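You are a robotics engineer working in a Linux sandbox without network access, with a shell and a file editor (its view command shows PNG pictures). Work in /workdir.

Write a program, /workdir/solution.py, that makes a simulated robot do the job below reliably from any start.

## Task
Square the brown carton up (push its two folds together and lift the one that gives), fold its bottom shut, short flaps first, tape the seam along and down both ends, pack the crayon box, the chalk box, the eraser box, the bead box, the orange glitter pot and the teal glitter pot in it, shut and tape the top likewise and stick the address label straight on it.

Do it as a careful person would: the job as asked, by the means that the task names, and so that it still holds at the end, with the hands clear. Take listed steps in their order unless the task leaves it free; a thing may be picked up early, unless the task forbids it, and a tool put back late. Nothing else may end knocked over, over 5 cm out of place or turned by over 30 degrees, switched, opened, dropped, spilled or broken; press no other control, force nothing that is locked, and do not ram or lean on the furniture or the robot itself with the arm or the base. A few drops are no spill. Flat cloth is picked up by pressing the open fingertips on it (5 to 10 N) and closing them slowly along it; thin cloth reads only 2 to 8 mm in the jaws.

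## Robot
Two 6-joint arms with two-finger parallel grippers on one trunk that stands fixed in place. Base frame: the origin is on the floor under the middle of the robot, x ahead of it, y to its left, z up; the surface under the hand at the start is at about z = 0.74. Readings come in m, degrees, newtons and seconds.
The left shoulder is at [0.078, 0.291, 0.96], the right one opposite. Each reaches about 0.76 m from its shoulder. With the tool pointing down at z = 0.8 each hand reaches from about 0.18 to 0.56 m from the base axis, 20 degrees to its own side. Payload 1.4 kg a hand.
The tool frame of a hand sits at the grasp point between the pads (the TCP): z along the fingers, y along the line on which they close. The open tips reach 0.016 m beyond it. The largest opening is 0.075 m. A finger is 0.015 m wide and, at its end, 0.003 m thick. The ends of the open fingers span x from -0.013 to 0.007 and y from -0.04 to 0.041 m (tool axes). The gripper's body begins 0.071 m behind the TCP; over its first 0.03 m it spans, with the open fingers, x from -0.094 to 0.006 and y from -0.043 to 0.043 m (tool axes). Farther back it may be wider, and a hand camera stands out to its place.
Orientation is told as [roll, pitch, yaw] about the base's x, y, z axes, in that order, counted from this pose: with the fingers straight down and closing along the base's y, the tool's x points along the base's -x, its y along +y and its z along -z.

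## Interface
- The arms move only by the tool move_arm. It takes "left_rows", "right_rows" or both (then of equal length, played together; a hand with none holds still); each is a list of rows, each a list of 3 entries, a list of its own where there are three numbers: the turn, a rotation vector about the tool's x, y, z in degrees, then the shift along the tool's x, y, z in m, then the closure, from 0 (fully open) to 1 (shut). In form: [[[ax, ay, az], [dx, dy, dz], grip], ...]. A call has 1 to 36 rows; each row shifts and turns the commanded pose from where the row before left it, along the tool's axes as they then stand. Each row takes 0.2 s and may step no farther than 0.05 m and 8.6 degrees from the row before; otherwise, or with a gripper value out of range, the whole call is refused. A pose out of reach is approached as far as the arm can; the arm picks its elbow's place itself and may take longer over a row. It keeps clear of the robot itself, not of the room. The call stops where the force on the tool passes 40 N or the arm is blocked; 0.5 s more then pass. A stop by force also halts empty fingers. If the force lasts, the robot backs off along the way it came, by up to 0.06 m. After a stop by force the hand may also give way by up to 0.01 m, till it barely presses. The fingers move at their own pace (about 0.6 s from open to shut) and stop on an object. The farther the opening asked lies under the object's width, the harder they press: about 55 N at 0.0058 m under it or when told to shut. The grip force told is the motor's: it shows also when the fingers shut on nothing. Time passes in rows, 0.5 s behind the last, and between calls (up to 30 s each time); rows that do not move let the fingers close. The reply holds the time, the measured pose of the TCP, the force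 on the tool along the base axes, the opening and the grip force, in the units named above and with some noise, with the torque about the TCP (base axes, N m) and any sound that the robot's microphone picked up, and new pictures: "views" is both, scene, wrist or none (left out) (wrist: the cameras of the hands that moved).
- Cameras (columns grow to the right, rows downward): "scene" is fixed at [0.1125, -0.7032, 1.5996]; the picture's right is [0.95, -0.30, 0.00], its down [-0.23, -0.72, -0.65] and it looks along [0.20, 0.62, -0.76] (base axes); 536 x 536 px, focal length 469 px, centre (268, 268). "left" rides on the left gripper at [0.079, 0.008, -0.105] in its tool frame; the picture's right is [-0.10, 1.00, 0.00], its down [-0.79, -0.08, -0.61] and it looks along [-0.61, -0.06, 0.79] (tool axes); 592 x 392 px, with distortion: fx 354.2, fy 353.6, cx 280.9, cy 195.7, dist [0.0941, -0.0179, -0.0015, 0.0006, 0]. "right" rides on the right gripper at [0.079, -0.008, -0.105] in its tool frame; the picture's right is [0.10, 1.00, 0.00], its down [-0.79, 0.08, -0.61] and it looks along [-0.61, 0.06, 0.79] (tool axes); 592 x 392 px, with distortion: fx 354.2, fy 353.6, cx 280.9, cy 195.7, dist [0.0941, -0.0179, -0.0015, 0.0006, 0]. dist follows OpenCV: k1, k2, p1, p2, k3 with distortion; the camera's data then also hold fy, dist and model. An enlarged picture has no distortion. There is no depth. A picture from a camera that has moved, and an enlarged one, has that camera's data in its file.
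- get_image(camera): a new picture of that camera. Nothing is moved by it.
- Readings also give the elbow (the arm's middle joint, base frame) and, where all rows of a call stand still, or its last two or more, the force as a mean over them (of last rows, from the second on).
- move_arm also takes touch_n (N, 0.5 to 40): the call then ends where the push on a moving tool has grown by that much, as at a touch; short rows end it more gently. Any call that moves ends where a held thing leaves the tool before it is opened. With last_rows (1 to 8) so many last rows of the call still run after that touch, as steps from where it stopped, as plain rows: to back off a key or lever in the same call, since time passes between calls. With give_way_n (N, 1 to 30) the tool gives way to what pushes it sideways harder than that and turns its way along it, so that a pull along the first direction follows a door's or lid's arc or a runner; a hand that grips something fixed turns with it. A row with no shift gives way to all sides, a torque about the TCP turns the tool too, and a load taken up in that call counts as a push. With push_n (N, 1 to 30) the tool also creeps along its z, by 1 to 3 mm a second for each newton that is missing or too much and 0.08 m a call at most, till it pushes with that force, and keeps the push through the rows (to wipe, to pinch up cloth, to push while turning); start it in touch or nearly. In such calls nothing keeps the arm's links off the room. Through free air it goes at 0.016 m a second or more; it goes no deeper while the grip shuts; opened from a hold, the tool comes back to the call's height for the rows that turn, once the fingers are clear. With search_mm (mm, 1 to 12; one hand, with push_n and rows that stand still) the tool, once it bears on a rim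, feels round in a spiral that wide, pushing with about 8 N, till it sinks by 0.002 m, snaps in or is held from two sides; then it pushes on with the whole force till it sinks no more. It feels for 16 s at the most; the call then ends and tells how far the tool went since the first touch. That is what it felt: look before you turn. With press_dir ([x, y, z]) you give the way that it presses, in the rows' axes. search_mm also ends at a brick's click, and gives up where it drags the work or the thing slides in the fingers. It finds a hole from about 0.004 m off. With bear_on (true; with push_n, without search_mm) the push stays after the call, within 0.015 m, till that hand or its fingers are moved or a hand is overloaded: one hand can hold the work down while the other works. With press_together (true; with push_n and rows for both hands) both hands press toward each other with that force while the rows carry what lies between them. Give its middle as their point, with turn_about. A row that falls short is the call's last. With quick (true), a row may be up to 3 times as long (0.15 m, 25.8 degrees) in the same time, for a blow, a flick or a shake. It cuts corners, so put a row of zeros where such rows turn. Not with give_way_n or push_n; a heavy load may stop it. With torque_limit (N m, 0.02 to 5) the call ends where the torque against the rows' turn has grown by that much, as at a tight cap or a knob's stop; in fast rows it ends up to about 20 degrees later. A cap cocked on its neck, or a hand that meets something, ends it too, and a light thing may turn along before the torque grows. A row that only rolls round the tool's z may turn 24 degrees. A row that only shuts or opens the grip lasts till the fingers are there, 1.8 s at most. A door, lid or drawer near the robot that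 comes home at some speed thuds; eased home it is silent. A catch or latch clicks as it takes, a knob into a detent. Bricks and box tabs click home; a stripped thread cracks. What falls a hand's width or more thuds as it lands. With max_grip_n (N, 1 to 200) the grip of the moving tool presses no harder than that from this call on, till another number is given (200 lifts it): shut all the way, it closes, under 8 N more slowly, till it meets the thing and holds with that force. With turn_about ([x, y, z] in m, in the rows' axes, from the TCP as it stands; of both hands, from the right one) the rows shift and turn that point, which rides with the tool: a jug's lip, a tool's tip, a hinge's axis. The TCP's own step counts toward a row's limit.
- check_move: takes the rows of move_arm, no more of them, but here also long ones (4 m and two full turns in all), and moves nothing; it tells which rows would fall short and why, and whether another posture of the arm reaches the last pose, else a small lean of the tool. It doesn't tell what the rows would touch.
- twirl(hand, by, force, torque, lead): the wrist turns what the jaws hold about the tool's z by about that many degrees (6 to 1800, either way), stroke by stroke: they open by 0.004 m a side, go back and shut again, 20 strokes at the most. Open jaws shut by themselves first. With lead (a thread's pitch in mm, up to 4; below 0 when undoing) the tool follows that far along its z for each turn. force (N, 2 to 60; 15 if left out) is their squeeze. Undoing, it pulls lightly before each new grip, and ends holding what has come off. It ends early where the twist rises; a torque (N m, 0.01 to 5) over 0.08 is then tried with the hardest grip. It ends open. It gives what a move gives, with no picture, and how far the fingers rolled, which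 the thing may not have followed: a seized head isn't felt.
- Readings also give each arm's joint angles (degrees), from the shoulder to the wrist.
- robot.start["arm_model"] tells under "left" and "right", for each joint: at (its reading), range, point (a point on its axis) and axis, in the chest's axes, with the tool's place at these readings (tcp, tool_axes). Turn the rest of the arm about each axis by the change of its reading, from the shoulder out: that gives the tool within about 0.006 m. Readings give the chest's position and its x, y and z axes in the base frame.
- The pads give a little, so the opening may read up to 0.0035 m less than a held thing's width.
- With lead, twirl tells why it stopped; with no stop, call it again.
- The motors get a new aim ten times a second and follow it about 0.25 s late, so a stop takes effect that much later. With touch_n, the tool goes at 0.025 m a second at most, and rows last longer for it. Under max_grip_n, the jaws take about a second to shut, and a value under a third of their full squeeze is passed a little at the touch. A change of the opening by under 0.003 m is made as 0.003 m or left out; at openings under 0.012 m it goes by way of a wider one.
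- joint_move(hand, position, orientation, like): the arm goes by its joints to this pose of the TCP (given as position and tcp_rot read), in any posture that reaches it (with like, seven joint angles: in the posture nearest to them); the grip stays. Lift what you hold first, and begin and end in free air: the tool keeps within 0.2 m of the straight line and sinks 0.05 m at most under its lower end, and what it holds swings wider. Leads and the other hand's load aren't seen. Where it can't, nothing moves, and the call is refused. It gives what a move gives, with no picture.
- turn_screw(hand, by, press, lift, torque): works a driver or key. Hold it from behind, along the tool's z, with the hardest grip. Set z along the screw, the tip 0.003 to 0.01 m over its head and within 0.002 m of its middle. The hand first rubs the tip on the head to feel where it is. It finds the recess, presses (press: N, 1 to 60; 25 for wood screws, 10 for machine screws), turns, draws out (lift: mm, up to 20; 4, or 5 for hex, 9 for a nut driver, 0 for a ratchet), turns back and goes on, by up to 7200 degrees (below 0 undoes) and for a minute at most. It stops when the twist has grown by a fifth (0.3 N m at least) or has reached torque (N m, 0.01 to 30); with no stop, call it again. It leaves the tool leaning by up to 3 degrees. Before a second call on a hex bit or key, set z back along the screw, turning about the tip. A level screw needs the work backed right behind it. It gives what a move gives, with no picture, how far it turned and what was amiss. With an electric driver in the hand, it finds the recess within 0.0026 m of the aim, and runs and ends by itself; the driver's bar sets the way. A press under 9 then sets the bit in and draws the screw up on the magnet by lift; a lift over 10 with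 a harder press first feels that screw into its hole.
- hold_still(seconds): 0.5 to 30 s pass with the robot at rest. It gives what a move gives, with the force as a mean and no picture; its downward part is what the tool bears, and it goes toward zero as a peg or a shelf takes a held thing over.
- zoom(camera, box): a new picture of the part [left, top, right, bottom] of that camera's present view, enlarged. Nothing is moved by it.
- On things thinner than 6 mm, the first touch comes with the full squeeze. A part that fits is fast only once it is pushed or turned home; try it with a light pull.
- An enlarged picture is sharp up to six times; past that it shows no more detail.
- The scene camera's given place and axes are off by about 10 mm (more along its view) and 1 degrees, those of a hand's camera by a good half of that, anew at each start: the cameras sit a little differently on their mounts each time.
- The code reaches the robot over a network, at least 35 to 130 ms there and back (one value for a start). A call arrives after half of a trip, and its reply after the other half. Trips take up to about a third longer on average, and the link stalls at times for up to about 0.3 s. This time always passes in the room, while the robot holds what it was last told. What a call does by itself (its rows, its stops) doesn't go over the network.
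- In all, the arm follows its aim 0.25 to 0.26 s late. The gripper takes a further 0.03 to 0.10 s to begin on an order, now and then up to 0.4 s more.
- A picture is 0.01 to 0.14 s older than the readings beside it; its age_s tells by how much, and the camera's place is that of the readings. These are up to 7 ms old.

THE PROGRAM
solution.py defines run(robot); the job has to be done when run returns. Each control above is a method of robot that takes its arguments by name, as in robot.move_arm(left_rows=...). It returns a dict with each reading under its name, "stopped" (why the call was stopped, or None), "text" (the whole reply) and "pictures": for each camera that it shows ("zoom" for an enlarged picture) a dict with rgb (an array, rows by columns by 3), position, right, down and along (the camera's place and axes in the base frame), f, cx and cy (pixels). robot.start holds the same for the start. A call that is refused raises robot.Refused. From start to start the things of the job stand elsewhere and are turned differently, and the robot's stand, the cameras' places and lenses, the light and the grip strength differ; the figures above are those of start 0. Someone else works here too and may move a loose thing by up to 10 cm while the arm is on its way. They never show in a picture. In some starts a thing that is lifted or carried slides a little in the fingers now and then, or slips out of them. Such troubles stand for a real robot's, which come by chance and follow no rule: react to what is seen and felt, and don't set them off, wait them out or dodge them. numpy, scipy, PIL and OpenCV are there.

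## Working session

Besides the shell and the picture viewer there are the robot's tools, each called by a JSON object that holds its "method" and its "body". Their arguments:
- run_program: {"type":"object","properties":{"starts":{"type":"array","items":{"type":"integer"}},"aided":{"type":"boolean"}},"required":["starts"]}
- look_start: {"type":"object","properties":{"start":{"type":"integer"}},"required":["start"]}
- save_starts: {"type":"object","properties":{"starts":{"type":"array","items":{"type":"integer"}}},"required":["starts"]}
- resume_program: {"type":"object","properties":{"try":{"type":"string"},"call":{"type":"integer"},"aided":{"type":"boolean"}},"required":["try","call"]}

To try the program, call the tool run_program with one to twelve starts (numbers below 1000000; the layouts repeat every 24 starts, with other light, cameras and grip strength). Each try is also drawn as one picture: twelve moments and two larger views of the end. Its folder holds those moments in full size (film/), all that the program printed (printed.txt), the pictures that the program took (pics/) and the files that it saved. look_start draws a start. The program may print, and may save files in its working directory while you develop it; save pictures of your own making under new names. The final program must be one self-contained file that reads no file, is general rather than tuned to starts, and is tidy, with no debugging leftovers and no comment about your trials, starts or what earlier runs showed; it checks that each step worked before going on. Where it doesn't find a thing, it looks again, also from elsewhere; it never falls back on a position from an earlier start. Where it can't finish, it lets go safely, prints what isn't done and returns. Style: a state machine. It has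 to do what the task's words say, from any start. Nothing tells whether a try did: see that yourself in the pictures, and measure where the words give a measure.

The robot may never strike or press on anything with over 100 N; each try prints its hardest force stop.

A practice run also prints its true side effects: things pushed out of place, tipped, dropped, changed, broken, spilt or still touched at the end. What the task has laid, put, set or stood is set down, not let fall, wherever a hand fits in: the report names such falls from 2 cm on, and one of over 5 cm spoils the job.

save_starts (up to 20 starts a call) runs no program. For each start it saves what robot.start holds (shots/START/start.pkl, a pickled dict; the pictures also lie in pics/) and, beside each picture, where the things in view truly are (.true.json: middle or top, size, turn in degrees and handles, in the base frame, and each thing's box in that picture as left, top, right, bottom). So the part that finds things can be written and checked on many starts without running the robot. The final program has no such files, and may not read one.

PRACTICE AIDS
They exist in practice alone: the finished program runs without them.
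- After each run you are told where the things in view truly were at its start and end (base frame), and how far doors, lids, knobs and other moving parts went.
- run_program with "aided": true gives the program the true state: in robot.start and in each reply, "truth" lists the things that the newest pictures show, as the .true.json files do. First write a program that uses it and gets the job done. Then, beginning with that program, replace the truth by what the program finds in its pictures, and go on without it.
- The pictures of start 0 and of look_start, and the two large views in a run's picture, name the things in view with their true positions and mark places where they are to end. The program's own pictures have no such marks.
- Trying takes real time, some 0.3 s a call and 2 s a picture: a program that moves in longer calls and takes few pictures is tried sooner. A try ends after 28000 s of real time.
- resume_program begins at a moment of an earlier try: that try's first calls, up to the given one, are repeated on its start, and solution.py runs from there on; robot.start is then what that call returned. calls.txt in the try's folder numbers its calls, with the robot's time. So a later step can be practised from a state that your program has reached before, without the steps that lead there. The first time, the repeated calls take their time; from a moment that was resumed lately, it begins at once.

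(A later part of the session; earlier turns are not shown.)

{"method": "resume_program", "body": {"try": "047_start14", "call": 135, "aided": true}}

```text
start 14: the program ran to its end; ended at 279 s after 27 calls; force stops 0; side effects: mailing left bottom is still touched; picture: runs/051_start14/film.png
truly, at the start (base frame, m): brown carton middle [0.458, 0.111, 0.742], turned -97.0 degrees; crayon box middle [0.397, 0.357, 0.75], turned -139.0 degrees; brown carton inside top [0.419, 0.116, 0.818], turned -97.0 degrees; chalk box middle [0.515, 0.395, 0.752], turned -133.0 degrees; eraser box middle [0.652, 0.281, 0.754], turned -88.0 degrees; bead box middle [0.668, 0.488, 0.755], turned 157.0 degrees; orange glitter pot middle [0.612, 0.379, 0.761], turned -89.0 degrees; teal glitter pot middle [0.458, 0.507, 0.761], turned 27.0 degrees; address label middle [0.58, -0.406, 0.815], turned -89.0 degrees; brown carton back bottom flap middle [0.357, -0.027, 0.751], turned to 0.0 degrees (shut 90.0, open 0.0); brown carton back wall middle [0.44, -0.037, 0.751], turned to 178.0 degrees (shut 90.0, open 0.0); brown carton front bottom flap middle [0.375, 0.122, 0.742], turned to 0.0 degrees (shut 90.0, open 0.0); brown carton left bottom flap middle [0.383, 0.151, 0.748], turned to 0.0 degrees (shut 90.0, open 0.0); brown carton left wall middle [0.462, 0.141, 0.748], turned to 2.0 degrees (shut 90.0, open 0.0); brown carton back top flap middle [0.523, -0.048, 0.751], turned to 0.0 degrees (shut 90.0, open 0.0); brown carton front top flap middle [0.542, 0.101, 0.742], turned to 0.0 degrees (shut 90.0, open 0.0)
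truly, at the end (base frame, m): brown carton middle [0.475, -0.053, 0.851], turned -24.0 degrees; crayon box middle [0.397, 0.357, 0.75], turned -139.0 degrees; chalk box middle [0.515, 0.395, 0.752], turned -133.0 degrees; eraser box middle [0.652, 0.281, 0.754], turned -88.0 degrees; bead box middle [0.668, 0.488, 0.755], turned 157.0 degrees; orange glitter pot middle [0.612, 0.379, 0.761], turned -89.0 degrees; teal glitter pot middle [0.458, 0.507, 0.761], turned 27.0 degrees; address label middle [0.58, -0.406, 0.815], turned -89.0 degrees; brown carton left bottom flap middle [0.542, -0.123, 0.952], turned to 15.0 degrees (shut 90.0, open 0.0); brown carton back bottom flap middle [0.638, -0.13, 0.857], turned to -8.5 degrees (shut 90.0, open 0.0); brown carton left wall middle [0.539, -0.044, 0.957], turned to 83.1 degrees (shut 90.0, open 0.0); brown carton front bottom flap middle [0.478, -0.137, 0.856], turned to -0.8 degrees (shut 90.0, open 0.0); brown carton back wall middle [0.629, -0.047, 0.852], turned to 96.9 degrees (shut 90.0, open 0.0); brown carton left top flap middle [0.536, 0.032, 0.939], turned to 19.9 degrees (shut 90.0, open 0.0); brown carton front top flap middle [0.471, 0.03, 0.846], turned to -1.4 degrees (shut 90.0, open 0.0); brown carton right bottom flap middle [0.568, -0.136, 0.751], turned to 1.0 degrees (shut 90.0, open 0.0)
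truly, parts that move: brown carton back bottom flap turns from 90 (shut) to 0 (open) degrees: 0 at the start, -10.4 to 0 on the way, -8.5 at the end; brown carton back wall turns from 90 (shut) to 0 (open) degrees: 178 at the start, 92.1 to 178 on the way, 96.9 at the end; brown carton front bottom flap turns from 90 (shut) to 0 (open) degrees: 0 at the start, -0.8 to 0.6 on the way, -0.8 at the end; brown carton left bottom flap turns from 90 (shut) to 0 (open) degrees: 0 at the start, 0 to 50.8 on the way, 15 at the end; brown carton left wall turns from 90 (shut) to 0 (open) degrees: 2 at the start, 2 to 87.9 on the way, 83.1 at the end; brown carton back top flap turns from 90 (shut) to 0 (open) degrees: 0 at the start, -1 to 1.1 on the way, -0.3 at the end; brown carton front top flap turns from 90 (shut) to 0 (open) degrees: 0 at the start, -2.5 to 0 on the way, -1.4 at the end; brown carton right bottom flap turns from 90 (shut) to 0 (open) degrees: 0 at the start, -1 to 3.1 on the way, 1 at the end
```

```bash
cd /workdir && dev/l.sh 5 0.5
```

```text
/workdir/runs/051_start14
(0, 0, 30, -1) -6
fence 6
#144 t247 leaned l (574,60,870) e(-3,1,-12) r(0,2,1) f(1,-1,0) w0 | r (451,87,922) e(-3,-2,-5) r(-4,-1,-1) f(1,-2,4) w2
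   #145 leaned  Kb:-8 Fb:0 Lb:51 Kt:1 Lt:-1 Kw:93 Lw:87 Rw:87 in (484,38,901) -50.0 F (444,-33,864) tilt 90
    tube (506,14,864) yaw -50 axis (-1,2,-100) th 87 n9 res 0.6
   #148 pre  Kb:-8 Fb:1 Lb:24 Rb:0 Kt:1 Kw:92 Lw:88 Rw:88 in (484,38,901) -50.0 F (441,-27,861) tilt 90
    tube (501,21,861) yaw -50 axis (0,0,-100) th 88 n9 res 0.8
== pre #148 t251 wall 35
right brace 12
left room 14
#158 t275 folded l (450,72,871) e(-14,10,-12) r(2,4,1) f(2,-1,-3) w0 | r (568,-62,881) e(-7,5,-9) r(0,2,1) f(2,1,0) w0
   #159 folded  Kb:-8 Lb:22 Kt:-0 Ft:-2 Lt:32 Kw:98 Lw:82 in (522,-74,864) -1.0 F (437,-70,850) tilt 81
    tube (507,-39,850) yaw -1 axis (-41,91,-7) th 82 n8 res 0.6
   #162 near  Kb:-8 Fb:-1 Lb:15 Rb:1 Ft:-1 Lt:20 Kw:97 Lw:83 in (531,-70,863) -1.0 F (475,-53,851) tilt 83
    tube (552,-50,851) yaw -25 axis (-4,100,-6) th 83 n9 res 0.8
== near #162 t278 wall 58
end #162 t278 wall 58
```

View /workdir/tmp/m.png

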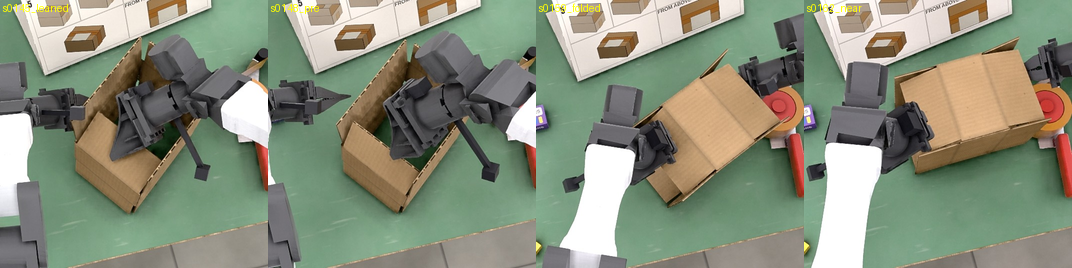

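```bash
cd /workdir; cd runs/051_start14 && ls film | tr '\n' ' ' && sed -n 148,160p calls.txt | tr '\n' ';'; python3 /workdir/dev/mont.py /workdir/tmp/m.png 3 0.75 film/07* film/08* film/09*
```

```text
00_219s.png 01_219s.png 02_231s.png 03_231s.png 04_247s.png 05_247s.png 06_261s.png 07_261s.png 08_277s.png 09_277s.png 10_279s.png 11_279s.png 148 251.2 s zoom;149 255.9 s move_arm;150 257.1 s move_arm;151 258.1 s move_arm;152 259.5 s move_arm;153 261.3 s move_arm;154 266.9 s move_arm;155 267.9 s move_arm;156 268.9 s move_arm;157 269.9 s move_arm;158 274.6 s move_arm;159 274.7 s zoom;160 277.2 s move_arm;
```

View /workdir/tmp/m.png

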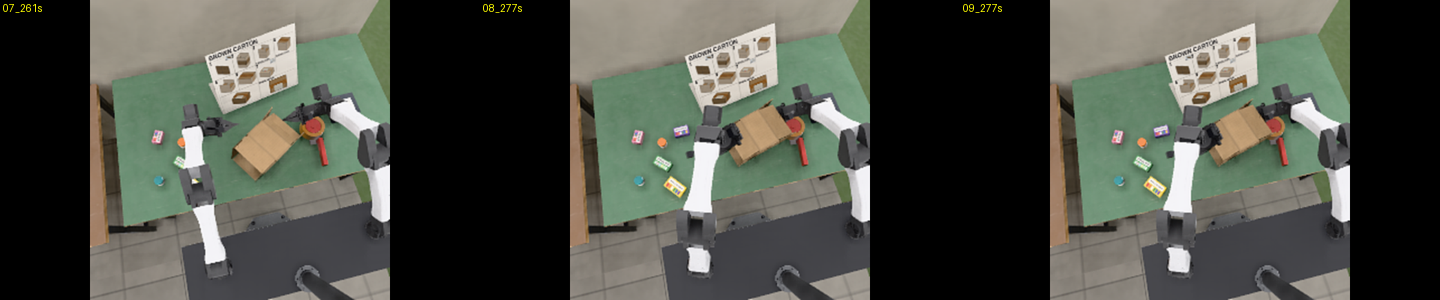

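```bash
cd /workdir && wc -l src/*.py dev/*.py
```

```text
   136 src/a_head.py
   207 src/b_arm.py
   133 src/c_cam.py
   282 src/d_body.py
   171 src/e_flat.py
    84 src/f_carton.py
    47 src/h_job.py
    57 dev/cam.py
    20 dev/clamplib.py
    18 dev/col.py
   123 dev/devlib.py
    43 dev/e1.py
    13 dev/e10.py
    15 dev/e11.py
    11 dev/e12.py
    23 dev/e13.py
    39 dev/e14.py
    30 dev/e15.py
    25 dev/e16.py
    25 dev/e17.py
    31 dev/e18.py
    21 dev/e19.py
    22 dev/e2.py
    16 dev/e20.py
     8 dev/e21.py
    20 dev/e22.py
    15 dev/e23.py
    43 dev/e24.py
    46 dev/e25.py
    52 dev/e26.py
    17 dev/e26b.py
    33 dev/e27.py
    23 dev/e27b.py
    93 dev/e28.py
    23 dev/e28b.py
    48 dev/e29.py
    13 dev/e29b.py
    23 dev/e3.py
    50 dev/e30.py
    17 dev/e30b.py
    18 dev/e31.py
    19 dev/e32.py
     9 dev/e32b.py
    16 dev/e33.py
    29 dev/e34.py
    66 dev/e35.py
    98 dev/e36.py
    87 dev/e37.py
    30 dev/e4.py
    13 dev/e5.py
    16 dev/e6.py
    17 dev/e7.py
    23 dev/e8.py
    13 dev/e9.py
    62 dev/fitcal.py
    14 dev/fitk.py
    50 dev/fitkin.py
     9 dev/fk2.py
    33 dev/fl.py
    87 dev/flaps.py
    14 dev/gunlib.py
    17 dev/gunortho.py
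    91 dev/kin.py
    13 dev/layouts.py
    13 dev/mont.py
    15 dev/off.py
    13 dev/ortho.py
    12 dev/ortho2.py
    16 dev/reach1.py
    16 dev/reach2.py
    27 dev/reach3.py
    20 dev/reach4.py
     9 dev/reach5.py
    11 dev/reach6.py
    18 dev/reach7.py
    35 dev/sq2.py
    20 dev/sqlib.py
    10 dev/sqz.py
    33 dev/tcal.py
     8 dev/tcal2.py
    15 dev/trk.py
  3251 total
```

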